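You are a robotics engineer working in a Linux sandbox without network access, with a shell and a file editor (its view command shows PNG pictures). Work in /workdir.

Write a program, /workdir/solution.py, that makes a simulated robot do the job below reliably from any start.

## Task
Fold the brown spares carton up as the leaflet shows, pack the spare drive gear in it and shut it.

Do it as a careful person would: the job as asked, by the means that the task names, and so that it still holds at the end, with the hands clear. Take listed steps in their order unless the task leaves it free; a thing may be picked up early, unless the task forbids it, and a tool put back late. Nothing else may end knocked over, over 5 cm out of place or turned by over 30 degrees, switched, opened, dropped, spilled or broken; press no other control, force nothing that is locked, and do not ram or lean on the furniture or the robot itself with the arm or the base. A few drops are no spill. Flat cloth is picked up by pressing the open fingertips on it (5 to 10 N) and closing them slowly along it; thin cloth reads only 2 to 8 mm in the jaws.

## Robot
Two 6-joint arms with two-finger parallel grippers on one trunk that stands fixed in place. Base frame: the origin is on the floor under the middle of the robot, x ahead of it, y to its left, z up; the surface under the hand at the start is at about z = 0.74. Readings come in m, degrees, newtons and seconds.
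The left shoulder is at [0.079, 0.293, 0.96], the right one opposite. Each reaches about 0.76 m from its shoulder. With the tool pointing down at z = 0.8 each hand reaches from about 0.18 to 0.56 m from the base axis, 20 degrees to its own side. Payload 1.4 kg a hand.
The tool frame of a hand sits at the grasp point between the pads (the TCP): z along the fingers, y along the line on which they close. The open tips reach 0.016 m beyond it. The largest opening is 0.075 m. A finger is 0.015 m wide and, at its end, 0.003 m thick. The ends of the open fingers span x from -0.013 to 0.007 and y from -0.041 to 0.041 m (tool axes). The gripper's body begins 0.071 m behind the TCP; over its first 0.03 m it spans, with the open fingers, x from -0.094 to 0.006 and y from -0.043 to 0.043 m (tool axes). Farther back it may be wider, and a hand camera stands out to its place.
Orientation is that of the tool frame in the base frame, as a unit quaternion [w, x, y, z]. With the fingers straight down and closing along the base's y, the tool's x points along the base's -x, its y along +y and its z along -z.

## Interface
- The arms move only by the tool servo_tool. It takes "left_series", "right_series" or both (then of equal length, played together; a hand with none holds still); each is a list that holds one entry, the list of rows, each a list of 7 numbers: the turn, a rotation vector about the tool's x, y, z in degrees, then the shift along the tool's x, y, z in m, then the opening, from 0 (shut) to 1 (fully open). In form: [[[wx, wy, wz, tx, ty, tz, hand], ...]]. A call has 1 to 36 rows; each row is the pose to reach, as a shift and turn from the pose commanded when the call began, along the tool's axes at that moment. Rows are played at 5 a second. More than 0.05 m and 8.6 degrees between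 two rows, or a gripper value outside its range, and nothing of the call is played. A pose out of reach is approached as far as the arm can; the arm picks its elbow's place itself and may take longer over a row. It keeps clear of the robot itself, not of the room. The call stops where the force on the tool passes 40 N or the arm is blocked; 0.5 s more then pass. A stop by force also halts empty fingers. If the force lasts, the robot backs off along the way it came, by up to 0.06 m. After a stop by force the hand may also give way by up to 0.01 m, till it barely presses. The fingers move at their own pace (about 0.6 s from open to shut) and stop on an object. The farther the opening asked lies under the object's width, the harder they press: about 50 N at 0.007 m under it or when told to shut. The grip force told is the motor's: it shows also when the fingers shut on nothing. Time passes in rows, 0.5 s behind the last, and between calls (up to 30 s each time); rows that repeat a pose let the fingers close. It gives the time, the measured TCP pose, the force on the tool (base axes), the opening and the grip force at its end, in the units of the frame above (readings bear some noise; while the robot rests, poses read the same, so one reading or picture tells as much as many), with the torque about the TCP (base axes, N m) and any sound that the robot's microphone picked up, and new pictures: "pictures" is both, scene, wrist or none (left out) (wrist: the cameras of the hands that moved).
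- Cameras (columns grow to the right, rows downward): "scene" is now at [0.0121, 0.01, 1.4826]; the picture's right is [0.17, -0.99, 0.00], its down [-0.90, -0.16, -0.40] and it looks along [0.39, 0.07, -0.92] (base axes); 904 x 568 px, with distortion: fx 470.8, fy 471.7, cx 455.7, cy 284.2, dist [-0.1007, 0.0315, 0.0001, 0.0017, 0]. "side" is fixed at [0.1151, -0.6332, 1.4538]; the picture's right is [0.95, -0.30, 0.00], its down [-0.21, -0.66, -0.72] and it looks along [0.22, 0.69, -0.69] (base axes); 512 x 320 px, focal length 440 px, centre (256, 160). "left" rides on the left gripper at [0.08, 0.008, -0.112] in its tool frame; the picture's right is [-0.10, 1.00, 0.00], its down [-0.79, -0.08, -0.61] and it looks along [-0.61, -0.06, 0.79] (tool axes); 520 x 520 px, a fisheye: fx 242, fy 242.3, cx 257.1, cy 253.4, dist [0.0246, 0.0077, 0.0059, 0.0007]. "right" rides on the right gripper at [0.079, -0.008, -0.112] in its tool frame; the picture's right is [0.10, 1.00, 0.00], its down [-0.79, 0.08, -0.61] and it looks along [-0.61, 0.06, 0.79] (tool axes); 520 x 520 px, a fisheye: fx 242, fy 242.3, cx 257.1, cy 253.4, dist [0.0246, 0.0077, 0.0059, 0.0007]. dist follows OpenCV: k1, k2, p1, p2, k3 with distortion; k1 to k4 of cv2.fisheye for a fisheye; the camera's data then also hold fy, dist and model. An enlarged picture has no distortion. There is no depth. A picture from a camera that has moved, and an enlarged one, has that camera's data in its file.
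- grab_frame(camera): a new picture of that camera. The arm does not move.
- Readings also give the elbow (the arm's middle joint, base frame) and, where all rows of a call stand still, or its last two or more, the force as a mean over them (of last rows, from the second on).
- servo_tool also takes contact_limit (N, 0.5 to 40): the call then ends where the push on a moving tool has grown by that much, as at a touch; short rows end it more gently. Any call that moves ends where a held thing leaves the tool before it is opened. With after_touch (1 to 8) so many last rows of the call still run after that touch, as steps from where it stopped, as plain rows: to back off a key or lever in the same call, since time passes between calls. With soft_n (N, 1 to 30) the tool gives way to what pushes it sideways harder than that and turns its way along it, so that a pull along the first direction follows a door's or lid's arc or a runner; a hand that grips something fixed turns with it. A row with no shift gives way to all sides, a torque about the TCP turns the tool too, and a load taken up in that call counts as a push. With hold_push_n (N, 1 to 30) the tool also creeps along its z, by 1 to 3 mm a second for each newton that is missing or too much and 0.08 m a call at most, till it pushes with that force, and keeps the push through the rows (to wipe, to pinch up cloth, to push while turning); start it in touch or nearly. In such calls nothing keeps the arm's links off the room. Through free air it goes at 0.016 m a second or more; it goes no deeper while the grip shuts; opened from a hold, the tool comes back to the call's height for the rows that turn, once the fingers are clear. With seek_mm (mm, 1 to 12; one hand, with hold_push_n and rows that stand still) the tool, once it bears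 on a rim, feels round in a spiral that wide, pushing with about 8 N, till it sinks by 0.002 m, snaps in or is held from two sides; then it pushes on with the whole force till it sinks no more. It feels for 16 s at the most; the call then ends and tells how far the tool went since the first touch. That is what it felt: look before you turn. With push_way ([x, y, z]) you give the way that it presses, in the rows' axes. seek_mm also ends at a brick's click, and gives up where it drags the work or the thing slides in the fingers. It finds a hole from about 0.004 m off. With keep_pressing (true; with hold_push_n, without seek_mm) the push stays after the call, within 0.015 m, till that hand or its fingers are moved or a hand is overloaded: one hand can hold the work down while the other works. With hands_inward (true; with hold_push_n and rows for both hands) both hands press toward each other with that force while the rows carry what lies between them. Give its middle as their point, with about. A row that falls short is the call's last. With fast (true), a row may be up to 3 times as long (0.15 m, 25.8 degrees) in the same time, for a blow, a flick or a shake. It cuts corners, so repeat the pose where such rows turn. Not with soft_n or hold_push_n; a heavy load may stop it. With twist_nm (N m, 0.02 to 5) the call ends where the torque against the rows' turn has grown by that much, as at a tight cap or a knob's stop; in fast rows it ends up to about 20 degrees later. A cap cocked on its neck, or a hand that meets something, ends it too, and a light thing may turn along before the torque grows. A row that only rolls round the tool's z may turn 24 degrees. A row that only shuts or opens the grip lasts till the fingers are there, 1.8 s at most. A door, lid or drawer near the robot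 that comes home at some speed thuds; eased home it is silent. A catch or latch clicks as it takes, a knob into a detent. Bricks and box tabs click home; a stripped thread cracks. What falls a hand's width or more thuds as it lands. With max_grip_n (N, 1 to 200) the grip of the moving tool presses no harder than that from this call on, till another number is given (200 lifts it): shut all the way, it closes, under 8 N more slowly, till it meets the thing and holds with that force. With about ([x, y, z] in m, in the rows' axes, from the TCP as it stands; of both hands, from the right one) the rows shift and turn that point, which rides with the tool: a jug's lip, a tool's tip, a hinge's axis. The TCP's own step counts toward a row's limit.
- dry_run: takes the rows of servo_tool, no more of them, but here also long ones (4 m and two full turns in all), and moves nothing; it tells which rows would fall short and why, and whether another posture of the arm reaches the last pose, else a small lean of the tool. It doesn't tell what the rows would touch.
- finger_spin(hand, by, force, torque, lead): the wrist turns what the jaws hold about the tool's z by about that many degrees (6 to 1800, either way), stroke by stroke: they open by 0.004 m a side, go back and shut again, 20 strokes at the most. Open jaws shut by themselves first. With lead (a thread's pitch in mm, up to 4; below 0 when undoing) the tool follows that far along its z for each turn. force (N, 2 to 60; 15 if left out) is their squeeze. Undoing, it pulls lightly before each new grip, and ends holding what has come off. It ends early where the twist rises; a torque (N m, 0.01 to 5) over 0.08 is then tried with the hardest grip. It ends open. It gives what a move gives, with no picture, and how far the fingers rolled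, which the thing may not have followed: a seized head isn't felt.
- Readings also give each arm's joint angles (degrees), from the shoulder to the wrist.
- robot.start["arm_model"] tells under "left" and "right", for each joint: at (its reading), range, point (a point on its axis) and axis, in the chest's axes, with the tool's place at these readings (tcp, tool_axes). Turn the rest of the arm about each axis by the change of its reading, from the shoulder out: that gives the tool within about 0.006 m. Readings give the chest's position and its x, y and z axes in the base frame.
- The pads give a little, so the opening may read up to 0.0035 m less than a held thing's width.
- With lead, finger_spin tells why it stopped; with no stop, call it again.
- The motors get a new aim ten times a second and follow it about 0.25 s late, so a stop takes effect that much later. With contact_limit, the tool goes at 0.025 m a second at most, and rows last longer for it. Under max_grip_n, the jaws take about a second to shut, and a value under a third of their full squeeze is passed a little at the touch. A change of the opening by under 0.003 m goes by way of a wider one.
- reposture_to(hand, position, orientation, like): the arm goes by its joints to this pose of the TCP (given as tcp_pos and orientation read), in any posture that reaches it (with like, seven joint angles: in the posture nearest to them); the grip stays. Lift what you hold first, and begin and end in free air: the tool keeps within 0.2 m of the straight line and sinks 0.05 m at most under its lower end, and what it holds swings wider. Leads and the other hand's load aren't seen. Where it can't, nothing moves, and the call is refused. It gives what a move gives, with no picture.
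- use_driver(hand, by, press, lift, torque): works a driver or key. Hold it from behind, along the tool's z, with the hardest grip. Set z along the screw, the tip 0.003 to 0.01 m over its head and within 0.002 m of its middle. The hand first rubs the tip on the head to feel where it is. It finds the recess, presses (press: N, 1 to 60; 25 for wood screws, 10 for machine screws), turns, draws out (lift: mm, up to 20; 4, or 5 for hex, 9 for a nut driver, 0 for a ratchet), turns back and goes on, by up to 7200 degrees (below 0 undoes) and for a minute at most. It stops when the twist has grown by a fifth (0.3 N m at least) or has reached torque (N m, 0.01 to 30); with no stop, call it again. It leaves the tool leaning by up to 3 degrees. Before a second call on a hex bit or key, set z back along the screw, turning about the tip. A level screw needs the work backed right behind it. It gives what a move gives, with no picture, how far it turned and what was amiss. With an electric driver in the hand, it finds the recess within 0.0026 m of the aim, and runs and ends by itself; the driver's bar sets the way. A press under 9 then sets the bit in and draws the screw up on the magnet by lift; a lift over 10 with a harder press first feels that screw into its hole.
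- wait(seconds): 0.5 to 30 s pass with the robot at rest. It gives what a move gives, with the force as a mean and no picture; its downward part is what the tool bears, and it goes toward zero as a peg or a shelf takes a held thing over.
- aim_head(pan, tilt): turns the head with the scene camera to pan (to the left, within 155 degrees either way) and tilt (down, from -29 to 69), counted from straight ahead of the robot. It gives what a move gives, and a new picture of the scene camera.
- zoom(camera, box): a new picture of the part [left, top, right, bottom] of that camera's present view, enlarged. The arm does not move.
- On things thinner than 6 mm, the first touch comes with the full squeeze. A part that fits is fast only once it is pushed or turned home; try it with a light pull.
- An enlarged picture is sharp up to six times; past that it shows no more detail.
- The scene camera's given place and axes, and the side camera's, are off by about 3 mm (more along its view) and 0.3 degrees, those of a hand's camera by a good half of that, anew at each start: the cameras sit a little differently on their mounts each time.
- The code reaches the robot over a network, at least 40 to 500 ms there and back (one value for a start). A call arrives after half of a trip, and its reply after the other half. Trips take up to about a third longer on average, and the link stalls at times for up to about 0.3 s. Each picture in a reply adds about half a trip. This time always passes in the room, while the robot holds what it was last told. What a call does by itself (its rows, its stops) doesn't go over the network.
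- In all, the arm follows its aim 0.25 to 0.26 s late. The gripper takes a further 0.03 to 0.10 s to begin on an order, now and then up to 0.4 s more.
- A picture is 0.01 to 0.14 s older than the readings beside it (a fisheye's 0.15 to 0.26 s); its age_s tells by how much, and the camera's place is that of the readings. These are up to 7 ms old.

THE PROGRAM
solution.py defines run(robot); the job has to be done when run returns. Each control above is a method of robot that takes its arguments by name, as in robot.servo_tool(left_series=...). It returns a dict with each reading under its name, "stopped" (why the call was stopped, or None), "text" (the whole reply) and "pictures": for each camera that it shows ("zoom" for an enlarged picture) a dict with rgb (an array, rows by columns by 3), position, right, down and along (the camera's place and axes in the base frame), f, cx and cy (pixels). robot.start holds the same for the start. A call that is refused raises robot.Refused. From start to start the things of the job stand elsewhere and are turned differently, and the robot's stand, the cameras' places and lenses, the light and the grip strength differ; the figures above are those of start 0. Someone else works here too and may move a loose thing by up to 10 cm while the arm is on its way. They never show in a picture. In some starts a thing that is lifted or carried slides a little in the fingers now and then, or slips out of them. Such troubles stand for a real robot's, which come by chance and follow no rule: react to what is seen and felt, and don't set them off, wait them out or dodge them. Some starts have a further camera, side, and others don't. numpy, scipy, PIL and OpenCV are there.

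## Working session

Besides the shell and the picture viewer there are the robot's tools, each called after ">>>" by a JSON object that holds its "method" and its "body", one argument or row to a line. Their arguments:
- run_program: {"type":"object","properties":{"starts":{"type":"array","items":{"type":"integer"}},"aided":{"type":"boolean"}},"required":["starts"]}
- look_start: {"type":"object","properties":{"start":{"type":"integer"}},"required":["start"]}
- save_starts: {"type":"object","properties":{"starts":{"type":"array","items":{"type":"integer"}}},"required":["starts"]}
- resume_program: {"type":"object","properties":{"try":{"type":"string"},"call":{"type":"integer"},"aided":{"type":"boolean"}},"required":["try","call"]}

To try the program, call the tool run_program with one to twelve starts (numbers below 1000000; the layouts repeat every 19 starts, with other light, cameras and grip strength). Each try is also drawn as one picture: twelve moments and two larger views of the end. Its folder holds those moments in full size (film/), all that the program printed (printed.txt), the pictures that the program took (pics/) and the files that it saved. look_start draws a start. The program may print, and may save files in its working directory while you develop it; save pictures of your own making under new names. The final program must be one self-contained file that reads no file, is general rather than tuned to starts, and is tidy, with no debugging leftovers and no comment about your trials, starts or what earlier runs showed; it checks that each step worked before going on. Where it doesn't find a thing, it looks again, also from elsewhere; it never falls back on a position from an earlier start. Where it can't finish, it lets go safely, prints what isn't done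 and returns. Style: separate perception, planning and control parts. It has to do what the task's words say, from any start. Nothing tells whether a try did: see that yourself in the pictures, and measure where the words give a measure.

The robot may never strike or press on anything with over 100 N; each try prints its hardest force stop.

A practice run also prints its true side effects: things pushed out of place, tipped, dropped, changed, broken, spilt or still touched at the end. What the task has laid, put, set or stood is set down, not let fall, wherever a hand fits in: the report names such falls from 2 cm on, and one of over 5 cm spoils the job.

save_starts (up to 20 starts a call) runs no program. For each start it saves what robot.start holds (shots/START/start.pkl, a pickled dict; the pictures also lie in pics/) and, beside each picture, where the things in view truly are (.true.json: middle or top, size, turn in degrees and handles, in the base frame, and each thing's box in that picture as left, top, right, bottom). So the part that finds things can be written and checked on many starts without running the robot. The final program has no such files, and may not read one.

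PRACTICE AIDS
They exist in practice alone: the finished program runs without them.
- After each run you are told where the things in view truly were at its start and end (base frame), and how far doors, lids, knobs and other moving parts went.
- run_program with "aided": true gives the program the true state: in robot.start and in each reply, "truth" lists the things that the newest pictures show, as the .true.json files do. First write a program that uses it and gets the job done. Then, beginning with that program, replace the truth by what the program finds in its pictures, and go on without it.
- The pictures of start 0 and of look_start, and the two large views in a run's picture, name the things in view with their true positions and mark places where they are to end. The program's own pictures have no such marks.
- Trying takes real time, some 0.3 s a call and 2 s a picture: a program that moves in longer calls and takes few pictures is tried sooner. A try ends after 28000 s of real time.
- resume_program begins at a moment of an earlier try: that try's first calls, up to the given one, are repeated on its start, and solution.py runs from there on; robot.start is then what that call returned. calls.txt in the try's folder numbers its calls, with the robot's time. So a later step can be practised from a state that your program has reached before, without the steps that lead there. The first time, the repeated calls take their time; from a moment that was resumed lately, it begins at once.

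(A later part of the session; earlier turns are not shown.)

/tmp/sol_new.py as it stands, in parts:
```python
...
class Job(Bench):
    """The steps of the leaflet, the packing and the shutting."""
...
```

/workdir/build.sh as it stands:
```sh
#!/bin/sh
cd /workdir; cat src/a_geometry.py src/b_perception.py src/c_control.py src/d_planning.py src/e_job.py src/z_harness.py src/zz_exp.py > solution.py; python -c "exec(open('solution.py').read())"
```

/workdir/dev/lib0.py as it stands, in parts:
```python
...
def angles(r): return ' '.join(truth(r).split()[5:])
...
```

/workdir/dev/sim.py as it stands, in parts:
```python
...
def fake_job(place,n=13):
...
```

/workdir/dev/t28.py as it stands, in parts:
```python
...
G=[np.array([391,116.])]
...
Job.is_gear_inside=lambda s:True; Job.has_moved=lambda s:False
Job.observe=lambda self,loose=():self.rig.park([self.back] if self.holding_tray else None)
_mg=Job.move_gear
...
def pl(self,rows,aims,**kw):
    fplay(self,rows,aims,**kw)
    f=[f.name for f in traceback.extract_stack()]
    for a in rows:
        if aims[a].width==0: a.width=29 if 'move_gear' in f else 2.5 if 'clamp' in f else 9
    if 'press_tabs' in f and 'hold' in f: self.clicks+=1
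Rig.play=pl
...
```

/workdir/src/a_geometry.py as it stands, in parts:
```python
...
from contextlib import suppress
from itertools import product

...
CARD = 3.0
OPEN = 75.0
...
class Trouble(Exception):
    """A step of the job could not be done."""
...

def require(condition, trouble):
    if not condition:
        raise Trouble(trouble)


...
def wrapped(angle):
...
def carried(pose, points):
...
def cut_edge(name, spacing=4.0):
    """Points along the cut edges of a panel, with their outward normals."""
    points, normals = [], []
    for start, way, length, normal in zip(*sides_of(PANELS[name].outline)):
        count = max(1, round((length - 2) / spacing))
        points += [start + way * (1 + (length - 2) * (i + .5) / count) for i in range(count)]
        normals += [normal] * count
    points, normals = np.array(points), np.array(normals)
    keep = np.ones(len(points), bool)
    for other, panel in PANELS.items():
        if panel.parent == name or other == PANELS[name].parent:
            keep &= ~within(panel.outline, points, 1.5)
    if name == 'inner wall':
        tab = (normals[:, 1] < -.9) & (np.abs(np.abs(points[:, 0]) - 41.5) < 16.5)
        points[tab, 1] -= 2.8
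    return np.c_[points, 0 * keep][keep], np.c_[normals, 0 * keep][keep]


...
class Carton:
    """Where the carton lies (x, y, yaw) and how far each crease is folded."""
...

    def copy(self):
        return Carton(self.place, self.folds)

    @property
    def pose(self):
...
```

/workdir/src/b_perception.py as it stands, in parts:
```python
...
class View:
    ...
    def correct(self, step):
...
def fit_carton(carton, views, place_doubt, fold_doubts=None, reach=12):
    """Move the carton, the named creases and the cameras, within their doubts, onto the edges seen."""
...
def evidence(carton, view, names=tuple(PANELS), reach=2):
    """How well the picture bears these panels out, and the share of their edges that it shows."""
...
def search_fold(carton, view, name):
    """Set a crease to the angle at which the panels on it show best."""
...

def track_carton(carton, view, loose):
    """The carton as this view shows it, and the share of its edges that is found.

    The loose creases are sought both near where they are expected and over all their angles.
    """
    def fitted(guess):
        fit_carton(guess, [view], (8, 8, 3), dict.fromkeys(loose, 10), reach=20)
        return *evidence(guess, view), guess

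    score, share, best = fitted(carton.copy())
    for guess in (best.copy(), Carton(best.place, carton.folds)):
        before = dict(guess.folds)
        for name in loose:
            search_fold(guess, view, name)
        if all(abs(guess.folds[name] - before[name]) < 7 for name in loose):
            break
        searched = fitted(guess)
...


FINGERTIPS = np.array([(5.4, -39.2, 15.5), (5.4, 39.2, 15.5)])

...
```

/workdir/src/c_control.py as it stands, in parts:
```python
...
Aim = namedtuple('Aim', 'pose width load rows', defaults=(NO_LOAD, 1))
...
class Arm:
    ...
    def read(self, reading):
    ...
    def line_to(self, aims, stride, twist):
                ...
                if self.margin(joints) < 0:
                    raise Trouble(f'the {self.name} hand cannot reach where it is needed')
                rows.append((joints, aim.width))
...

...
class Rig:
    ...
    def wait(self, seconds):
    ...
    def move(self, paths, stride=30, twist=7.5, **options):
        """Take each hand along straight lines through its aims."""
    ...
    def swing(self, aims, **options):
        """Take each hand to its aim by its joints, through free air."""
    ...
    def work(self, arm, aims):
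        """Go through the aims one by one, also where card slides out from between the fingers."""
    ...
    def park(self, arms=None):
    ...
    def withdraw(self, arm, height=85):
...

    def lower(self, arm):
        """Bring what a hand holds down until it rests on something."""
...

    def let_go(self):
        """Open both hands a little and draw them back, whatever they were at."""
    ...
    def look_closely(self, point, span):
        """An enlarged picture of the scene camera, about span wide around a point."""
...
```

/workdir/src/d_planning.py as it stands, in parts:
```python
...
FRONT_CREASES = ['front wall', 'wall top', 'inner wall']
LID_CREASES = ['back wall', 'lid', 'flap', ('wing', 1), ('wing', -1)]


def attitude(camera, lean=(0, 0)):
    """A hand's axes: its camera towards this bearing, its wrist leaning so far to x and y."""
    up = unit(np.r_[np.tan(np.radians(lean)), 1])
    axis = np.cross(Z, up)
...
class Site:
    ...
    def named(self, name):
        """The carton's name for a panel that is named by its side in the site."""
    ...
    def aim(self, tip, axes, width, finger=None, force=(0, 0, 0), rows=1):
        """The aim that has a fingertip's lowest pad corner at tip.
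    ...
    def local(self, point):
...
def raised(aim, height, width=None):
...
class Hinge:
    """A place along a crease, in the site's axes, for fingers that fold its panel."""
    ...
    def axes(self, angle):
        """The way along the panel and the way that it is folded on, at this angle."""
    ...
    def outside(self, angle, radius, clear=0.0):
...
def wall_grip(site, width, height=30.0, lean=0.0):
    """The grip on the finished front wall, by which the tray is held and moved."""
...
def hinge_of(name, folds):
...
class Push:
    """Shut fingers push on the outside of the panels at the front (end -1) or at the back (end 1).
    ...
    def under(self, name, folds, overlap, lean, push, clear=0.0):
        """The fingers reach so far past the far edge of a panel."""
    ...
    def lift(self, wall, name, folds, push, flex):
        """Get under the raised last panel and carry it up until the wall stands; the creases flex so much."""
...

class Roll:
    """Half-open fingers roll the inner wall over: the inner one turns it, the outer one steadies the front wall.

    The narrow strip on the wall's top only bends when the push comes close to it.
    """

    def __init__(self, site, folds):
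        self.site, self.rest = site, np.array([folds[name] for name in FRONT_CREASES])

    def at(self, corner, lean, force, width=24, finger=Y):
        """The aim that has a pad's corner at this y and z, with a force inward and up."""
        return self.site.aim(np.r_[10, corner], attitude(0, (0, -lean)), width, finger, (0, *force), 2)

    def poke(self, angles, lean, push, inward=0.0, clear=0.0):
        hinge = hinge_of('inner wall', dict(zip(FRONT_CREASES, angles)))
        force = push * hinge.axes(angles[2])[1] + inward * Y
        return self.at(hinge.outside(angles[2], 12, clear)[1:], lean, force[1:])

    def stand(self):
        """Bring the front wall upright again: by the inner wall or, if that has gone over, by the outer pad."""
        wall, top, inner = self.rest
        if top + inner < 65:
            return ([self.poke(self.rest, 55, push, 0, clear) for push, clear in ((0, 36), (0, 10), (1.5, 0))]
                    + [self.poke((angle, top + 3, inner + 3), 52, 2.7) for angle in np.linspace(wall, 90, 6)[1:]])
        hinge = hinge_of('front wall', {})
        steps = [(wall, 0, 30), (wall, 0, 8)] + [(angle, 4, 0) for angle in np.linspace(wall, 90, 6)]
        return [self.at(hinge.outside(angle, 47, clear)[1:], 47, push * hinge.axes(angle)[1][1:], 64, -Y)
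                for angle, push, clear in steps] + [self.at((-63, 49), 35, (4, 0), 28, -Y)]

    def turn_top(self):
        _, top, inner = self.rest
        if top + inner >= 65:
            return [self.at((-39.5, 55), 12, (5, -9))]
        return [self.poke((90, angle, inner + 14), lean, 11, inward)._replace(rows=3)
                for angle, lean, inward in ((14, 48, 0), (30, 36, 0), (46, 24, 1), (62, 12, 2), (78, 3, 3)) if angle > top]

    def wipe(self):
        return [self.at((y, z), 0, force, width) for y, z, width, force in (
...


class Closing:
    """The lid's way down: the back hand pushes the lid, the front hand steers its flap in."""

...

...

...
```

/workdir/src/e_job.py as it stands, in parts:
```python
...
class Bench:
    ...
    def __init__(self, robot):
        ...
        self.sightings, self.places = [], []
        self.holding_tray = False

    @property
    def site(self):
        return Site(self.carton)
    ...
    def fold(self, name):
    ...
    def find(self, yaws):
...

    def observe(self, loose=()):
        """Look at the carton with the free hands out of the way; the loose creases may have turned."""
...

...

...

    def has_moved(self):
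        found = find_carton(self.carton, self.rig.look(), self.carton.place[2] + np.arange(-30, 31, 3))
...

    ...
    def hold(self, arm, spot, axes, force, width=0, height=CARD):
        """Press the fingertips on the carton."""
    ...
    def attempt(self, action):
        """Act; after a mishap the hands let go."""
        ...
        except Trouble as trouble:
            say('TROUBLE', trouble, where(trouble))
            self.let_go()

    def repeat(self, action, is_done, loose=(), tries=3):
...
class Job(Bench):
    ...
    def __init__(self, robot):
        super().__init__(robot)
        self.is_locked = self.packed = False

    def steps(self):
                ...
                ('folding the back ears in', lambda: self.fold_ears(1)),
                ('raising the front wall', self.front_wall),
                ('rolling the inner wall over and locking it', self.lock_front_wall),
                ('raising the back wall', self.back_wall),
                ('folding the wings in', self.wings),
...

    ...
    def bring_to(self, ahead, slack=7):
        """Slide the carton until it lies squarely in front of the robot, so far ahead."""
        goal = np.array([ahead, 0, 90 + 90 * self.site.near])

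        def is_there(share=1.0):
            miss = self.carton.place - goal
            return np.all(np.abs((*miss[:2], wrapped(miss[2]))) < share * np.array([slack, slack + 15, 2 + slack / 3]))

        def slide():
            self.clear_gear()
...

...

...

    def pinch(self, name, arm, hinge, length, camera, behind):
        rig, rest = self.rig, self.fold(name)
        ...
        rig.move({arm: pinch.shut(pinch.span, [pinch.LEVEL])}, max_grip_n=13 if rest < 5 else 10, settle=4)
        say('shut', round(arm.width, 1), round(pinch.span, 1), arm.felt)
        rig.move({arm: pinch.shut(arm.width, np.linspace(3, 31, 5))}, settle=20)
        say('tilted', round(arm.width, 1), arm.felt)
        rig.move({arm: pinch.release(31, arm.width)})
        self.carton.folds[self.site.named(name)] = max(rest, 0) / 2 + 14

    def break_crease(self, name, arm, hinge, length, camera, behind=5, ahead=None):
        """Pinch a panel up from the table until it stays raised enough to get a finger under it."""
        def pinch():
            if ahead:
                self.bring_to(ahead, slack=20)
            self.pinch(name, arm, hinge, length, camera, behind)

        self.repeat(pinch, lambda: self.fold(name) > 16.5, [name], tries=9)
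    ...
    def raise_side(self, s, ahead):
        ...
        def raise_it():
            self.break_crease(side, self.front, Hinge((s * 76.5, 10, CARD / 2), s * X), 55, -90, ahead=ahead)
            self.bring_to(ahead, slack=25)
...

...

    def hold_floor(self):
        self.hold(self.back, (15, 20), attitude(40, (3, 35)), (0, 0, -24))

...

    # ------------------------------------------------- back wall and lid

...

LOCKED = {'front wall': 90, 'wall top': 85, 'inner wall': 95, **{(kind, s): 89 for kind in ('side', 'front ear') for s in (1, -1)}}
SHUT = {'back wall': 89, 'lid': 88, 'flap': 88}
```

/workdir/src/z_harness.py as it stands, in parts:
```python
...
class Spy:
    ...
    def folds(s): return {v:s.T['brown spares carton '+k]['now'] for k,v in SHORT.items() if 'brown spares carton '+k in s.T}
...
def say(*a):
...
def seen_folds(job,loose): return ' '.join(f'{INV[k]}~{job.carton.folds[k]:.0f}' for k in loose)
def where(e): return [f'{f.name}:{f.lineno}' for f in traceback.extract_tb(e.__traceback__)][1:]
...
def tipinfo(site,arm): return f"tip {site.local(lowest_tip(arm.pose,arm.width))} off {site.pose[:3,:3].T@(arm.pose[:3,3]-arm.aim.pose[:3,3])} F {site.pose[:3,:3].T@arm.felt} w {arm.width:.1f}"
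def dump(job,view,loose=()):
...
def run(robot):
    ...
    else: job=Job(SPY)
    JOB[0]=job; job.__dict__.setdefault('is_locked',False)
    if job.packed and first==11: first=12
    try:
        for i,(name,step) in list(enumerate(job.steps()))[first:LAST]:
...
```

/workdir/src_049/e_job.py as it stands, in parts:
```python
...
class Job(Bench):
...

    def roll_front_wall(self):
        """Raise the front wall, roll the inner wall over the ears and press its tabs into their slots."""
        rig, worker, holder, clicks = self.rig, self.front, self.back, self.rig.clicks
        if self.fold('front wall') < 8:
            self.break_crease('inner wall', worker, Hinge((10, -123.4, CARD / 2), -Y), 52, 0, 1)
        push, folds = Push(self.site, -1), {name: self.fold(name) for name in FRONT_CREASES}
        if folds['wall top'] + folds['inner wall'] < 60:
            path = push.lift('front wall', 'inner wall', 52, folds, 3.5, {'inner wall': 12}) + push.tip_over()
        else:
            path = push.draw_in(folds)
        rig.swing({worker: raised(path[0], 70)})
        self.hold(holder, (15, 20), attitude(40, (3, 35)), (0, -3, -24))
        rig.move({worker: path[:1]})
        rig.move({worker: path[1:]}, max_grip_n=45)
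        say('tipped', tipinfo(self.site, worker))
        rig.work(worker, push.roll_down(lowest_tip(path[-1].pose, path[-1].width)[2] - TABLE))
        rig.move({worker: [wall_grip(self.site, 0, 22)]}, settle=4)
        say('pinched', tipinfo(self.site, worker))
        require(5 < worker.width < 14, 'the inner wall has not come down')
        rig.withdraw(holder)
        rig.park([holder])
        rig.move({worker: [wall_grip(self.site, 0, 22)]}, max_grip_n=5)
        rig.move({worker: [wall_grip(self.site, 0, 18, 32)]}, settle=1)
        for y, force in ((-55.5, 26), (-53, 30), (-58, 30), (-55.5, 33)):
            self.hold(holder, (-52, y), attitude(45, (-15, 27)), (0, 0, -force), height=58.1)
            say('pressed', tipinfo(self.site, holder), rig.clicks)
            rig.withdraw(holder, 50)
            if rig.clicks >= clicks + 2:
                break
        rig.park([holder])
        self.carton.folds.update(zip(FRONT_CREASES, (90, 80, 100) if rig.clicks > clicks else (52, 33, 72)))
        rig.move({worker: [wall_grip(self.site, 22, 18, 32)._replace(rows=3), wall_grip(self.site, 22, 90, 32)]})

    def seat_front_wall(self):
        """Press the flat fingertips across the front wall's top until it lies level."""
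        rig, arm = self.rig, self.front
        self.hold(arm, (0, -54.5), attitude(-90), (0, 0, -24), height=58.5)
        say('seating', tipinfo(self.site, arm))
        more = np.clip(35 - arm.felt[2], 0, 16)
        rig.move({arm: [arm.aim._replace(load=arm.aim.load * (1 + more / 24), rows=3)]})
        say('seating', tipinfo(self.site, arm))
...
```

```bash
cd /workdir && cp -r src src_051 && python3 - <<'E'
p='src/a_geometry.py'; s=open(p).read()
s=s.replace('''def require(condition''','''class OutOfReach(Trouble):
    """A hand cannot get where it is needed."""


def require(condition''')
s=s.replace('''    def copy(self):
        return Carton(self.place, self.folds)
''','''    def copy(self, folds=()):
        return Carton(self.place, {**self.folds, **dict(folds)})
''')
open(p,'w').write(s)

p='src/c_control.py'; s=open(p).read()
s=s.replace("raise Trouble(f'the {self.name} hand cannot reach where it is needed')","raise OutOfReach(f'the {self.name} hand cannot reach where it is needed')")
s=s.replace('''    def lower(self, arm):''','''    def open_wide(self, arm):
        """Open the fingers where they are, and lift them clear."""
        here = Aim(arm.pose, OPEN, rows=5)
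        self.move({arm: [here, raised(here, 68)]})

    def lower(self, arm):''')
open(p,'w').write(s)

p='src/b_perception.py'; s=open(p).read()
old=s[s.index("def track_carton("):s.index("FINGERTIPS = ")]
new='''Match = namedtuple('Match', 'score share carton')


def track_carton(carton, view, loose):
    """The carton as this view shows it, with the evidence for it.

    The loose creases are sought both near where they are expected and over all their angles.
    """
    def fitted(guess):
        fit_carton(guess, [view], (8, 8, 3), dict.fromkeys(loose, 10), reach=20)
        return Match(*evidence(guess, view), guess)

    best = fitted(carton.copy())
    for guess in (best.carton.copy(), Carton(best.carton.place, carton.folds)):
        before = dict(guess.folds)
        for name in loose:
            search_fold(guess, view, name)
        if all(abs(guess.folds[name] - before[name]) < 7 for name in loose):
            break
        searched = fitted(guess)
        if searched.score > best.score + 3:
            best = searched
    return best


'''
s=s.replace(old,new)
open(p,'w').write(s)

p='src/d_planning.py'; s=open(p).read()
old=s[s.index("class Roll:"):s.index("class Closing:")]
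new='''class Roll:
    """One hand stands the front wall up and rolls the inner wall over the ears.

    The inner finger turns the inner wall while the outer one keeps the front wall upright.
    """

    def __init__(self, site):
        self.site = site

    def at(self, y, z, width, force=(0, 0), lean=0.0, finger=Y):
        """The aim that has a pad's corner there, with a force inward and up."""
        return self.site.aim((10, y, z), attitude(0, (0, -lean)), width, finger, (0, *force), 2)

    def from_flat(self, folds):
        """Lift by the inner wall, turn it in, and reach one finger back over the front wall."""
        push = Push(self.site, -1)
        path = push.lift('front wall', 'inner wall', folds, 3.5, {'inner wall': 12})
        path += [push.under('inner wall', {'front wall': 90, 'inner wall': angle}, 14, lean, 4)
                 for angle, lean in ((45, 30), (58, 20), (70, 10), (82, 0))]
        return path + [self.at(-24, 70, width, (1.5, -4)) for width in (12, 24, 36, 48, 60, 64)]

    def from_sprung(self):
        """Stand a front wall that has sprung back up again with the outer pad."""
        hinge, rest = hinge_of('front wall', {}), SPRUNG['front wall']
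        steps = [(rest, 0, 30), (rest, 0, 8)] + [(angle, 3.5, 0) for angle in np.linspace(rest, 88, 6)]
        path = [self.at(*hinge.outside(angle, 47, clear)[1:], OPEN, push * hinge.axes(angle)[1][1:], 47, -Y)
                for angle, push, clear in steps]
        return path + [self.at(-64, 50, width, (3.5, 0), lean, -Y) for lean, width in ((30, 62), (14, 50), (0, 44))]

    def down(self, below):
        """The rest of the way from so high, until the fingers pinch the doubled wall."""
        return [self.at(y, z, width, force) for y, z, width, force in (
            (-23, 58, 60, (1.5, -4)), (-25, 46, 48, (0, -4)), (-30, 36, 36, (0, -4)), (-35, 28, 30, (0, -5)),
            (-42, 25, 22, (0, -3)), (-48, 24, 14, (0, 0))) if z < below] + [wall_grip(self.site, 0, 24)._replace(rows=6)]


'''
s=s.replace(old,new)
s=s.replace('''LID_CREASES = ['back wall', 'lid', 'flap', ('wing', 1), ('wing', -1)]
''','''LID_CREASES = ['back wall', 'lid', 'flap', ('wing', 1), ('wing', -1)]
SPRUNG = {'front wall': 51, 'wall top': 25, 'inner wall': 72}
LOCKED = {'front wall': 90, 'wall top': 83, 'inner wall': 97,
          **{(kind, s): 89 for kind in ('side', 'front ear') for s in (1, -1)}}
SHUT = {'back wall': 89, 'lid': 88, 'flap': 88}
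''')
open(p,'w').write(s)

p='src/e_job.py'; s=open(p).read()
s=s[:s.index("\n\nLOCKED = {")]
old=s[s.index("    def observe(self, loose=()):"):s.index("    def has_moved(self):")]
new='''    def observe(self, loose=(), states=({},)):
        """Look at the carton with the free hands out of the way.

        It may be in any of these states, and the loose creases may have turned.
        """
        self.rig.park([self.back] if self.holding_tray else None)
        loose = [self.site.named(name) for name in loose]

        def matches():
            view = self.rig.look_closely(carried(self.carton.pose, Y * 40), 560)
            dump(self, view, loose)
            return [track_carton(self.carton.copy(state), view, loose) for state in states]

        best = max(matches(), key=lambda match: match.score)
        if best.share < .6 or np.abs(best.carton.place - self.carton.place).max() > 20:
            self.find(self.carton.place[2] + np.arange(-60, 61, 3))
            best = max(best, *matches(), key=lambda match: match.share)
        require(best.share > .3, 'the carton cannot be made out')
        self.carton = best.carton
        say('seen', self.carton.place, round(best.share, 2), seen_folds(self, loose or [k for k in states[-1] if k in ('front wall', 'lid')]))

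'''
s=s.replace(old,new)
s=s.replace("        self.holding_tray = False\n\n    @property\n    def site","        self.holding_tray = self.is_cramped = False\n\n    @property\n    def site")
s=s.replace('''            say('TROUBLE', trouble, where(trouble))
            self.let_go()''','''            say('TROUBLE', trouble, where(trouble))
            self.is_cramped = isinstance(trouble, OutOfReach)
            self.let_go()''')
s=s.replace("self.is_locked = self.packed = False","self.is_rolled = self.packed = False")
s=s.replace('''                ('raising the front wall', self.front_wall),
                ('rolling the inner wall over and locking it', self.lock_front_wall),
''','''                ('raising the front wall and rolling it over', self.front_wall),
''')
s=s.replace('''        goal = np.array([ahead, 0, 90 + 90 * self.site.near])

        def is_there(share=1.0):
            miss = self.carton.place - goal
            return np.all(np.abs((*miss[:2], wrapped(miss[2]))) < share * np.array([slack, slack + 15, 2 + slack / 3]))
''','''        goal = np.array([ahead, 0, 90 + 90 * self.site.near])
        slack, self.is_cramped = 4 if self.is_cramped else slack, False

        def is_there(share=1.0):
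            miss = self.carton.place - goal
            return np.all(np.abs((*miss[:2], wrapped(miss[2]))) < share * np.array([slack, slack + 9, 2 + slack / 5]))
''')
s=s.replace('''        say('shut', round(arm.width, 1), round(pinch.span, 1), arm.felt)
''','''        say('shut', round(arm.width, 1), round(pinch.span, 1), arm.felt)
        beyond = pinch.span - 1 - arm.width
        if beyond > 4 or (beyond < -5 and rest < 5):
            arm.correct(self.site.pose[:3, :3] @ hinge.way * np.clip(.7 * beyond, -4, 4))
            raise Trouble('the fingers have missed the crease')
''')
s=s.replace("Hinge((s * 76.5, 10, CARD / 2), s * X), 55, -90, ahead=ahead)","Hinge((s * 76.5, -20, CARD / 2), s * X), 55, -90, ahead=ahead)")
old=s[s.index("    def hold_floor(self):"):s.index("    # ------------------------------------------------- back wall and lid")]
new='''    def roll_front_wall(self):
        """Raise the front wall, roll the inner wall over the ears and press its tabs into their slots."""
        rig, worker, holder = self.rig, self.front, self.back
        if self.fold('front wall') < 8:
            if self.fold('inner wall') < 8:
                self.bring_to(344, slack=12)
            self.break_crease('inner wall', worker, Hinge((10, -123.4, CARD / 2), -Y), 52, 0, 1)
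        roll = Roll(self.site)
        path = roll.from_sprung() if self.is_rolled else roll.from_flat({name: self.fold(name) for name in FRONT_CREASES})
        rig.swing({worker: raised(path[0], 70)})
        self.hold(holder, (16, 20), attitude(40, (3, 35)), (0, -1.5, -20))
        rig.move({worker: path[:1]}, max_grip_n=45)
        rig.move({worker: path[1:]})
        say('stood', tipinfo(self.site, worker))
        rest, self.is_rolled = roll.down(45 if self.is_rolled else 70), True
        try:
            rig.work(worker, rest)
            require(5 < worker.width < 14, 'the inner wall has not come down')
            rig.withdraw(holder)
            rig.park([holder])
            self.press_tabs()
        finally:
            rig.open_wide(worker)

    def press_tabs(self):
        """One hand keeps the inner wall down and leans aside, the other presses on the wall's top."""
        rig, worker, presser, clicks = self.rig, self.front, self.back, self.rig.clicks
        rig.move({worker: [wall_grip(self.site, 0, 24)]}, max_grip_n=7)
        rig.move({worker: [wall_grip(self.site, 0, 25, -21)]}, settle=1)
        for inward, force in ((1, 28), (-3.5, 30), (5, 30), (1, 33)):
            wall = self.site.local(worker.pose[:3, 3])[1]
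            self.hold(presser, (48, wall + inward), attitude(90, (26, 0)), (0, 0, -force), height=59.5)
            say('pressed', round(wall, 1), tipinfo(self.site, presser), rig.clicks)
            rig.withdraw(presser, 50)
            if rig.clicks > clicks:
                break
        rig.park([presser])

    def seat_front_wall(self):
        """Press the flat fingertips across the front wall's top, so that it lies level."""
        self.hold(self.front, (0, -55.5), attitude(-90), (0, 0, -27), height=58.5)
        self.rig.wait(5)
        say('seating', tipinfo(self.site, self.front), self.rig.clicks)
        self.rig.withdraw(self.front, 50)

    def front_wall(self):
        for _ in range(6):
            self.attempt(self.roll_front_wall)
            self.observe(*(((), (SPRUNG, LOCKED)) if self.is_rolled else (FRONT_CREASES,)))
            if self.fold('front wall') > 85:
                break
        require(self.fold('front wall') > 85, 'the tabs do not click home')
        self.attempt(self.seat_front_wall)
        self.observe()

'''
s=s.replace(old,new)
open(p,'w').write(s)

p='src/z_harness.py'; s=open(p).read()
s=s.replace("JOB[0]=job; job.__dict__.setdefault('is_locked',False)\n    if job.packed and first==11: first=12\n","JOB[0]=job; job.__dict__.setdefault('is_rolled',False); job.__dict__.setdefault('is_cramped',False)\n")
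open(p,'w').write(s)
E
tail -32 src/e_job.py; cat /tmp/t34_old.txt /tmp/t34_new.txt
```

```text
        rig, front, back = self.rig, self.front, self.back
        closing = Closing(self.site, self.carton.folds)
        path = closing.wall_up()
        rig.swing({back: raised(path[0], 80)})
        self.hold(front, (10, -58), attitude(0, (0, -45)), (0, 1, -14), height=58.1)
        rig.move({back: path[:2]})
        say('under', tipinfo(self.site, back))
        rig.move({back: path[2:]})
        say('wall up', tipinfo(self.site, back))
        rig.move({back: closing.wings_in()})
        say('wings in', tipinfo(self.site, back))
        require(back.felt[2] < 15, 'the wings do not go in')
        off = raised(front.aim, 3)
        rig.move({front: [off._replace(rows=2), drawn_back(off, 40)] + closing.to_flap()})
        rig.move(dict(zip((front, back), closing.tuck())))
        say('tucked', tipinfo(self.site, back), tipinfo(self.site, front))
        require(back.felt[2] < 18, 'the flap does not go in')
        rig.move({front: [drawn_back(raised(front.aim, 2), 50)], back: closing.home()})
        say('home', tipinfo(self.site, back))
        rig.wait(8)
        rig.withdraw(back, 50)
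        say('back off')
        self.carton.folds.update(SHUT)

    def shut(self):
        def is_shut():
            return all(self.fold(name) > 78 for name in LID_CREASES[:2])

        require(self.repeat(self.close_lid, is_shut, LID_CREASES[:2]), 'the lid does not stay shut')
        self.attempt(self.seat_front_wall)
        self.observe(LID_CREASES[:2])
        require(is_shut(), 'the lid does not stay shut')
049_start0 29 share 0.45 0.81 err 1.1 294:LW89-80 301:FL-12+12,LW89-88 311:FL-12+8 314:FL-12+8 384:BW7-14,LID39+40
049_start11 27 share 0.65 0.81 err 0.9
049_start13 15 share 0.1 0.76 err 1.0 215:WT78-51,IW101-112 249:WT88-52,IW92-18 281:WT90-41 302:FW90-61,WT86-34,IW93-102 304:WT86-31
049_start15 14 share 0.73 0.89 err 0.9 215:WT5+18,IW70-21 261:WT26+11,IW73-10 273:WT21+13,IW73-13
049_start16 15 share 0.08 0.89 err 1.2 290:FW41-16,WT28-27,IW60-105 313:WT33+9,IW73-8 324:WT26+15,IW73-16 336:WT11+12,IW73-17
049_start18 15 share 0.61 0.75 err 1.6 064:LS22+9 214:FW51+31,WT18-16,IW69-47 232:FW40+43,WT13-13,IW60-40 250:WT14-9,IW63-37
049_start0 29 share 0.5 0.84 err 1.1 294:LW89-80 301:FL-12+12,LW89-88 311:FL-12+8 314:FL-12+9 384:LID39+21
049_start11 27 share 0.65 0.83 err 0.9
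049_start13 15 share 0.1 0.75 err 0.9 215:WT78-56,IW101-111 249:WT88-52,IW92-18 281:WT90-39,IW89+7 302:FW90-60,WT86-34,IW93-102 304:WT86-31
049_start15 14 share 0.84 0.94 err 0.9 215:WT5+18,IW70-21 261:WT26+11,IW73-10 273:WT21+13,IW73-13
049_start16 15 share 0.08 0.91 err 1.2 290:FW41-11,WT28-31,IW60-105 313:WT33+9,IW73-8 324:WT26+15,IW73-14 336:WT11+12,IW73-17
049_start18 15 share 0.62 0.81 err 1.6 214:FW51+31,WT18-16,IW69-48 232:FW40+44,WT13-13,IW60-41 250:WT14-10,IW63-37 257:IW63-30
```

```bash
cd /workdir && ./build.sh && sed -i 's/Job.observe=lambda self,loose=():self.rig.park(\[self.back\] if self.holding_tray else None)/def _obs(self,loose=(),states=({},)):\n    self.rig.park([self.back] if self.holding_tray else None); self.carton.folds.update(states[-1] if FIRST[0] or len(states)<2 else states[0]); FIRST[0]|=len(states)>1\nJob.observe=_obs; FIRST=[False]/' dev/t28.py && python3 dev/t28.py 2>&1 | tail -60; cat > dev/t35.py <<'E'
exec(open('/workdir/dev/t28.py').read().split('for yaw in')[0])
import itertools
BAD={}
def say(*a):
    if a[0]=='TROUBLE': BAD.setdefault((CUR[0],str(a[1]),tuple(a[2][1:4])),set()).add(CUR[1])
CUR=[0,0]
def bring(self,ahead,slack=7):
    self.carton.place=np.array([ahead,0,90+90*self.site.near])+np.array(OFF)*[slack,slack+9,2+slack/5]
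Job.bring_to=bring
_print=print
def print(*a,**k):
    if a and str(a[0]).startswith('!!'):
        w=a[0].split(); BAD.setdefault((CUR[0],w[1]),[]).append((CUR[1],' '.join(w[4:])))
for OFF in itertools.product((1,-1),repeat=3):
  FIRST[0]=False; G[0]=np.array([490,310.]); job=JOB[0]=fake_job([300,0,180])
  for name,step in job.steps()[2:7]:
    CUR[:]=name,OFF
    try: step()
    except Trouble as t: BAD.setdefault((name,'FAIL',str(t)),set()).add(OFF); break
for k,v in BAD.items(): _print(k,v if isinstance(v,set) else (len(v),min(v,key=lambda e:float(e[1].split()[1].split('(')[0]))[1],min(v,key=lambda e:float(e[1].split('body ')[1].split()[0]))))
E
python3 dev/t35.py
```

```text
TROUBLE the fingers have missed the crease ['pinch:1680', 'pinch:1669']
!! _obs:11 rows 17 gap 343(5, 0) body 144 far 446 margin 29 l4
!! pinch:1661 rows 17 gap 300(5, 0) body 157 far 435 margin 25 l4
TROUBLE the fingers have missed the crease ['pinch:1680', 'pinch:1669']
!! _obs:11 rows 17 gap 342(5, 0) body 140 far 443 margin 29 l4
!! pinch:1661 rows 17 gap 299(5, 0) body 153 far 432 margin 25 l4
TROUBLE the fingers have missed the crease ['pinch:1680', 'pinch:1669']
!! _obs:11 rows 17 gap 341(5, 0) body 136 far 440 margin 29 l4
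!! pinch:1661 rows 17 gap 298(5, 0) body 149 far 429 margin 26 l4
TROUBLE the fingers have missed the crease ['pinch:1680', 'pinch:1669']
!! _obs:11 rows 17 gap 340(5, 0) body 132 far 437 margin 29 l4
!! pinch:1661 rows 17 gap 297(5, 0) body 145 far 426 margin 26 l4
TROUBLE the fingers have missed the crease ['pinch:1680', 'pinch:1669']
!! _obs:11 rows 17 gap 339(5, 0) body 128 far 434 margin 29 l4
!! pinch:1661 rows 17 gap 296(5, 0) body 142 far 423 margin 27 l4
TROUBLE the fingers have missed the crease ['pinch:1680', 'pinch:1669']
!! _obs:11 rows 17 gap 338(5, 0) body 124 far 431 margin 29 l4
!! pinch:1661 rows 17 gap 295(5, 0) body 138 far 420 margin 27 l4
TROUBLE the fingers have missed the crease ['pinch:1680', 'pinch:1669']
!! _obs:11 rows 17 gap 337(5, 0) body 120 far 428 margin 28 l4
!! pinch:1661 rows 17 gap 295(5, 0) body 134 far 417 margin 28 l4
TROUBLE the fingers have missed the crease ['pinch:1680', 'pinch:1669']
!! _obs:11 rows 17 gap 336(5, 0) body 116 far 425 margin 28 l4
TROUBLE a panel does not come up from the table ['raise_it:1721', 'break_crease:1683', 'require:40']
!! pinch:1661 rows 17 gap 294(5, 0) body 130 far 414 margin 28 l4
TROUBLE the fingers have missed the crease ['pinch:1680', 'pinch:1669']
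!! _obs:11 rows 17 gap 335(5, 0) body 112 far 423 margin 28 l4
!! pinch:1661 rows 17 gap 293(5, 0) body 126 far 411 margin 28 l4
TROUBLE the fingers have missed the crease ['pinch:1680', 'pinch:1669']
!! _obs:11 rows 17 gap 334(5, 0) body 108 far 420 margin 28 l4
!! pinch:1661 rows 17 gap 291(5, 2) body 122 far 408 margin 28 l4
TROUBLE the fingers have missed the crease ['pinch:1680', 'pinch:1669']
!! _obs:11 rows 17 gap 334(5, 0) body 104 far 417 margin 28 l4
!! pinch:1661 rows 17 gap 290(5, 2) body 118 far 406 margin 28 l4
TROUBLE the fingers have missed the crease ['pinch:1680', 'pinch:1669']
!! _obs:11 rows 17 gap 333(5, 0) body 100 far 414 margin 28 l4
!! pinch:1661 rows 17 gap 288(5, 2) body 114 far 403 margin 28 l4
TROUBLE the fingers have missed the crease ['pinch:1680', 'pinch:1669']
!! _obs:11 rows 17 gap 332(5, 0) body 96 far 411 margin 28 l4
!! pinch:1661 rows 17 gap 286(5, 2) body 110 far 400 margin 28 l4
TROUBLE the fingers have missed the crease ['pinch:1680', 'pinch:1669']
!! _obs:11 rows 17 gap 331(5, 0) body 92 far 409 margin 28 l4
!! pinch:1661 rows 17 gap 284(5, 2) body 106 far 398 margin 28 l4
TROUBLE the fingers have missed the crease ['pinch:1680', 'pinch:1669']
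!! _obs:11 rows 17 gap 331(5, 0) body 88 far 406 margin 28 l4
!! pinch:1661 rows 17 gap 283(5, 2) body 102 far 395 margin 28 l4
TROUBLE the fingers have missed the crease ['pinch:1680', 'pinch:1669']
!! _obs:11 rows 17 gap 330(5, 0) body 84 far 403 margin 28 l4
!! pinch:1661 rows 17 gap 281(5, 2) body 98 far 393 margin 28 l4
TROUBLE the fingers have missed the crease ['pinch:1680', 'pinch:1669']
!! _obs:11 rows 17 gap 329(5, 2) body 80 far 401 margin 28 l4
TROUBLE a panel does not come up from the table ['raise_it:1721', 'break_crease:1683', 'require:40']
Traceback (most recent call last):
  File "/workdir/dev/t28.py", line 28, in <module>
    print(yaw,name); step()
                     ~~~~^^
  File "<string>", line 1605, in <lambda>
  File "<string>", line 1727, in raise_side
  File "<string>", line 40, in require
Trouble: the side does not stay up
('raising the far side', 'the fingers have missed the crease', ('pinch:1669',)) {(-1, 1, -1), (-1, 1, 1), (-1, -1, -1), (1, -1, 1), (-1, -1, 1), (1, 1, -1), (1, 1, 1)}
('raising the far side', '_obs:11') (154, 'gap 290(5, 2) body 80 far 404 margin 28 l4', ((1, 1, 1), 'gap 367(5, 0) body 80 far 398 margin 27 l4'))
('raising the far side', 'a panel does not come up from the table', ('break_crease:1683', 'require:40')) {(-1, 1, -1), (-1, 1, 1), (-1, -1, -1), (1, -1, 1), (-1, -1, 1), (1, -1, -1), (1, 1, -1), (1, 1, 1)}
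('raising the far side', 'pinch:1661') (123, 'gap 243(5, 2) body 101 far 397 margin 28 l4', ((1, 1, 1), 'gap 321(5, 2) body 98 far 389 margin 27 l4'))
('raising the far side', 'FAIL', 'the side does not stay up') {(-1, 1, -1), (-1, 1, 1), (-1, -1, -1), (1, -1, 1), (-1, -1, 1), (1, -1, -1), (1, 1, -1), (1, 1, 1)}
('raising the far side', 'the left hand cannot reach where it is needed', ('pinch:1661', 'swing:831', 'swing_to:688')) {(1, -1, -1)}
```

```bash
cd /workdir && python3 - <<'E'
p='src/e_job.py'; s=open(p).read()
s=s.replace("def pinch(self, name, arm, hinge, length, camera, behind):","def pinch(self, name, arm, hinge, length, camera, behind, is_early):")
s=s.replace("if beyond > 4 or (beyond < -5 and rest < 5):","if is_early and (beyond > 4 or (beyond < -5 and rest < 5)):")
s=s.replace('''        def pinch():
            if ahead:
                self.bring_to(ahead, slack=20)
            self.pinch(name, arm, hinge, length, camera, behind)
''','''        tries = count()

        def pinch():
            if ahead:
                self.bring_to(ahead, slack=18)
            self.pinch(name, arm, hinge, length, camera, behind, next(tries) < 2)
''')
open(p,'w').write(s)
p='src/a_geometry.py'; s=open(p).read()
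s=s.replace("from itertools import product","from itertools import count, product")
s=s.replace('''        count = max(1, round((length - 2) / spacing))
        points += [start + way * (1 + (length - 2) * (i + .5) / count) for i in range(count)]
        normals += [normal] * count''','''        number = max(1, round((length - 2) / spacing))
        points += [start + way * (1 + (length - 2) * (i + .5) / number) for i in range(number)]
        normals += [normal] * number''')
open(p,'w').write(s)
import re
for f in 'c_control','d_planning':
    p=f'src/{f}.py'; s=open(p).read(); s=re.sub(r'(?<![.\w])count\b','number',s); open(p,'w').write(s)
p='dev/t28.py'; s=open(p).read()
s=s.replace("    if 'press_tabs'","        if 'pinch' in f and 'max_grip_n' in kw: a.width=aims[a].width+8\n    if 'press_tabs'")
open(p,'w').write(s)
E
grep -n "count" src/*.py | head; ./build.sh; python3 dev/t28.py 2>&1 | tail -40; python3 dev/t35.py; cat /tmp/t34_old.txt | tail -n +7 | cut -c1-300; echo; tail -n +7 /tmp/t34_new.txt | cut -c1-300
```

```text
src/a_geometry.py:9:from itertools import count, product
src/c_control.py:240:        self.clicks += sum(line.count('click') for line in reading['text'].splitlines() if 'heard' in line)
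src/e_job.py:256:        tries = count()
!! hold:1541 rows 8 gap -4(2, 1) body 166 far 283 margin 39 r4
!! withdraw:851 rows 4 gap -2(2, 1) body 167 far 283 margin 41 r4
!! press_tabs:1789 rows 17 gap -37(8, 6) body 188 far 410 margin 28 r4
!! roll_front_wall:1765 rows 22 gap 6(0, 1) body 229 far 398 margin 42 l5
!! work:840 rows 2 gap 16(5, 6) body 229 far 391 margin 43 l4
!! work:840 rows 2 gap 17(5, 6) body 229 far 393 margin 45 l4
!! work:840 rows 2 gap 19(5, 6) body 229 far 393 margin 46 l4
!! withdraw:851 rows 5 gap 19(5, 5) body 243 far 388 margin 53 r3
!! hold:1540 rows 17 gap -34(8, 5) body 159 far 404 margin 29 r4
!! hold:1541 rows 8 gap -4(2, 1) body 166 far 283 margin 39 r4
!! withdraw:851 rows 4 gap -2(2, 1) body 167 far 283 margin 41 r4
!! press_tabs:1789 rows 17 gap -37(8, 6) body 188 far 410 margin 28 r4
178 raising the back wall
178 folding the wings in
178 folding the flap in
!! fold_flap:1853 rows 14 gap 19(5, 6) body 231 far 390 margin 40 r5
!! fold_flap:1855 rows 12 gap 19(5, 6) body 200 far 375 margin 40 r5
178 packing the gear
178 shutting the lid
2 raising the far side
2 raising the near side
2 folding the front ears in
2 folding the back ears in
2 raising the front wall and rolling it over
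!! roll_front_wall:1765 rows 44 gap 13(1, 0) body 228 far 411 margin 35 r5
!! work:840 rows 2 gap 15(1, 0) body 229 far 387 margin 40 r4
!! work:840 rows 2 gap 19(5, 5) body 229 far 391 margin 43 r4
!! work:840 rows 2 gap 18(5, 5) body 229 far 393 margin 45 r4
!! work:840 rows 2 gap 19(5, 5) body 229 far 393 margin 46 r4
!! withdraw:851 rows 5 gap 19(5, 5) body 243 far 388 margin 53 l3
!! hold:1540 rows 17 gap -34(5, 8) body 159 far 404 margin 29 l4
!! hold:1541 rows 8 gap -4(1, 2) body 166 far 283 margin 39 l4
!! withdraw:851 rows 4 gap -2(1, 2) body 167 far 283 margin 41 l4
!! press_tabs:1789 rows 17 gap -30(5, 8) body 188 far 410 margin 28 l4
2 raising the back wall
2 folding the wings in
2 folding the flap in
2 packing the gear
!! move_gear:1898 rows 36 gap 333(5, 0) body 238 far 552 margin 5 l4
2 shutting the lid
('raising the front wall and rolling it over', 'roll_front_wall:1765') (16, 'gap 4(0, 1) body 233 far 404 margin 39 l4', ((-1, 1, 1), 'gap 13(0, 1) body 201 far 384 margin 35 l5'))
('raising the front wall and rolling it over', 'work:840') (73, 'gap 4(5, 6) body 222 far 390 margin 45 l4', ((-1, 1, 1), 'gap 17(5, 5) body 218 far 385 margin 48 l4'))
('raising the front wall and rolling it over', 'withdraw:851') (30, 'gap -25(8, 5) body 194 far 305 margin 41 r4', ((-1, 1, 1), 'gap -2(2, 1) body 154 far 272 margin 41 r4'))
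('raising the front wall and rolling it over', 'hold:1540') (16, 'gap -56(8, 5) body 185 far 425 margin 26 r4', ((-1, 1, 1), 'gap -31(8, 6) body 146 far 405 margin 29 r4'))
('raising the front wall and rolling it over', 'hold:1541') (16, 'gap -31(8, 5) body 192 far 305 margin 39 r4', ((-1, 1, 1), 'gap -4(2, 1) body 152 far 272 margin 40 r4'))
('raising the front wall and rolling it over', 'press_tabs:1789') (16, 'gap -48(8, 5) body 188 far 432 margin 28 r4', ((1, 1, 1), 'gap -45(8, 6) body 188 far 420 margin 28 r4'))
('folding the front ears in', 'turn_panel:1692') (2, 'gap 189(1, 2) body 231 far 400 margin 4 l6', ((-1, 1, -1), 'gap 189(1, 2) body 207 far 376 margin 7 l6'))
('raising the front wall and rolling it over', 'open_wide:856') (8, 'gap 375(0, 0) body 275 far 428 margin 7 l4', ((-1, -1, -1), 'gap 375(0, 0) body 275 far 428 margin 7 l4'))
('folding the back ears in', 'turn_panel:1692') (2, 'gap 157(2, 1) body 231 far 400 margin 4 r6', ((-1, -1, 1), 'gap 157(2, 1) body 207 far 376 margin 7 r6'))
('raising the far side', 'pinch:1661') (2, 'gap 289(5, 0) body 206 far 505 margin -1 l3', ((1, -1, -1), 'gap 289(5, 0) body 206 far 505 margin -1 l3'))
('raising the far side', 'pinch:1672') (2, 'gap 263(5, 0) body 282 far 462 margin -1 l3', ((1, -1, -1), 'gap 263(5, 0) body 282 far 462 margin -1 l3'))
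('raising the far side', '_obs:11') (2, 'gap 333(1, 0) body 188 far 507 margin 3 l4', ((1, -1, -1), 'gap 333(1, 0) body 188 far 507 margin 3 l4'))
('raising the near side', 'pinch:1672') (2, 'gap 249(5, 2) body 210 far 370 margin 6 l4', ((1, -1, -1), 'gap 249(5, 2) body 210 far 370 margin 6 l4'))
('raising the front wall and rolling it over', '_obs:11') (2, 'gap 423(0, 0) body 188 far 466 margin 3 l4', ((1, -1, -1), 'gap 423(0, 0) body 188 far 466 margin 3 l4'))
('raising the near side', 'pinch:1663') (5, 'gap 259(5, 2) body 162 far 279 margin 55 l4', ((-1, 1, -1), 'gap 311(5, 2) body 162 far 279 margin 54 l3'))
('raising the near side', 'scoop_side:1707') (2, 'gap 251(5, 2) body 165 far 381 margin 30 l4', ((-1, 1, 1), 'gap 316(5, 8) body 165 far 358 margin 30 l4'))
('raising the near side', 'scoop_side:1712') (2, 'gap 71(5, 8) body 165 far 245 margin 57 l4', ((-1, 1, 1), 'gap 72(5, 7) body 165 far 245 margin 43 l3'))
('raising the far side', 'hold:1540') (2, 'gap 89(5, 6) body 154 far 349 margin 4 r6', ((-1, 1, -1), 'gap 89(5, 6) body 154 far 349 margin 4 r6'))
('raising the far side', 'hold:1541') (2, 'gap 49(1, 6) body 155 far 278 margin 15 r6', ((-1, 1, -1), 'gap 51(1, 6) body 154 far 278 margin 2 r6'))
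('raising the far side', 'withdraw:851') (2, 'gap 34(1, 6) body 154 far 278 margin 2 r6', ((-1, 1, -1), 'gap 34(1, 6) body 154 far 278 margin 2 r6'))
049_start3 31 share 0.02 0.84 err 0.9 168:RFE86+8 235:WT81+7,IW98+7 382:BW0+62,LID16+82
051_start0 18 share 0.64 0.89 err 1.0 180:RFE86+12 264:WT24-24 271:WT24-24 293:FW53+13,WT32-48,IW70-55 300:FW51+40,WT32-18,IW70-68 315:FW53+39,WT33-18,IW70-68
051_start15 16 share 0.72 0.87 err 0.8 228:WT28-27 243:WT31-8,IW24+13 250:WT31-7,IW24+13 287:IW104-66
051_start16 19 share 0.37 0.86 err 1.1 250:FW52+25,WT27-21 268:IW30+6 284:WT30-11,IW30+8 291:WT30-8 312:FW88-36,WT38+9,IW67-8

049_start3 31 share 0.02 0.86 err 0.9 168:RFE86+8 235:WT81-22 382:BW0+62,LID16+82
051_start0 18 share 0.64 0.92 err 1.0 180:RFE86+12 264:WT24-24 271:WT24-24 293:FW53+13,WT32-48,IW70-55 300:FW51+40,WT32-18,IW70-68 315:FW53+39,WT33-18,IW70-68
051_start15 16 share 0.72 0.93 err 0.8 228:WT28-27 243:WT31-8,IW24+13 250:WT31-7,IW24+13 287:IW104-66
051_start16 19 share 0.84 0.91 err 1.2 250:IW30+9 252:IW30+6 266:IW30+6 268:IW30+8 282:WT30-20,IW30+16 284:WT30-10,IW30+8 291:WT30-8 312:FW88-36,WT38+9,IW67-8
```

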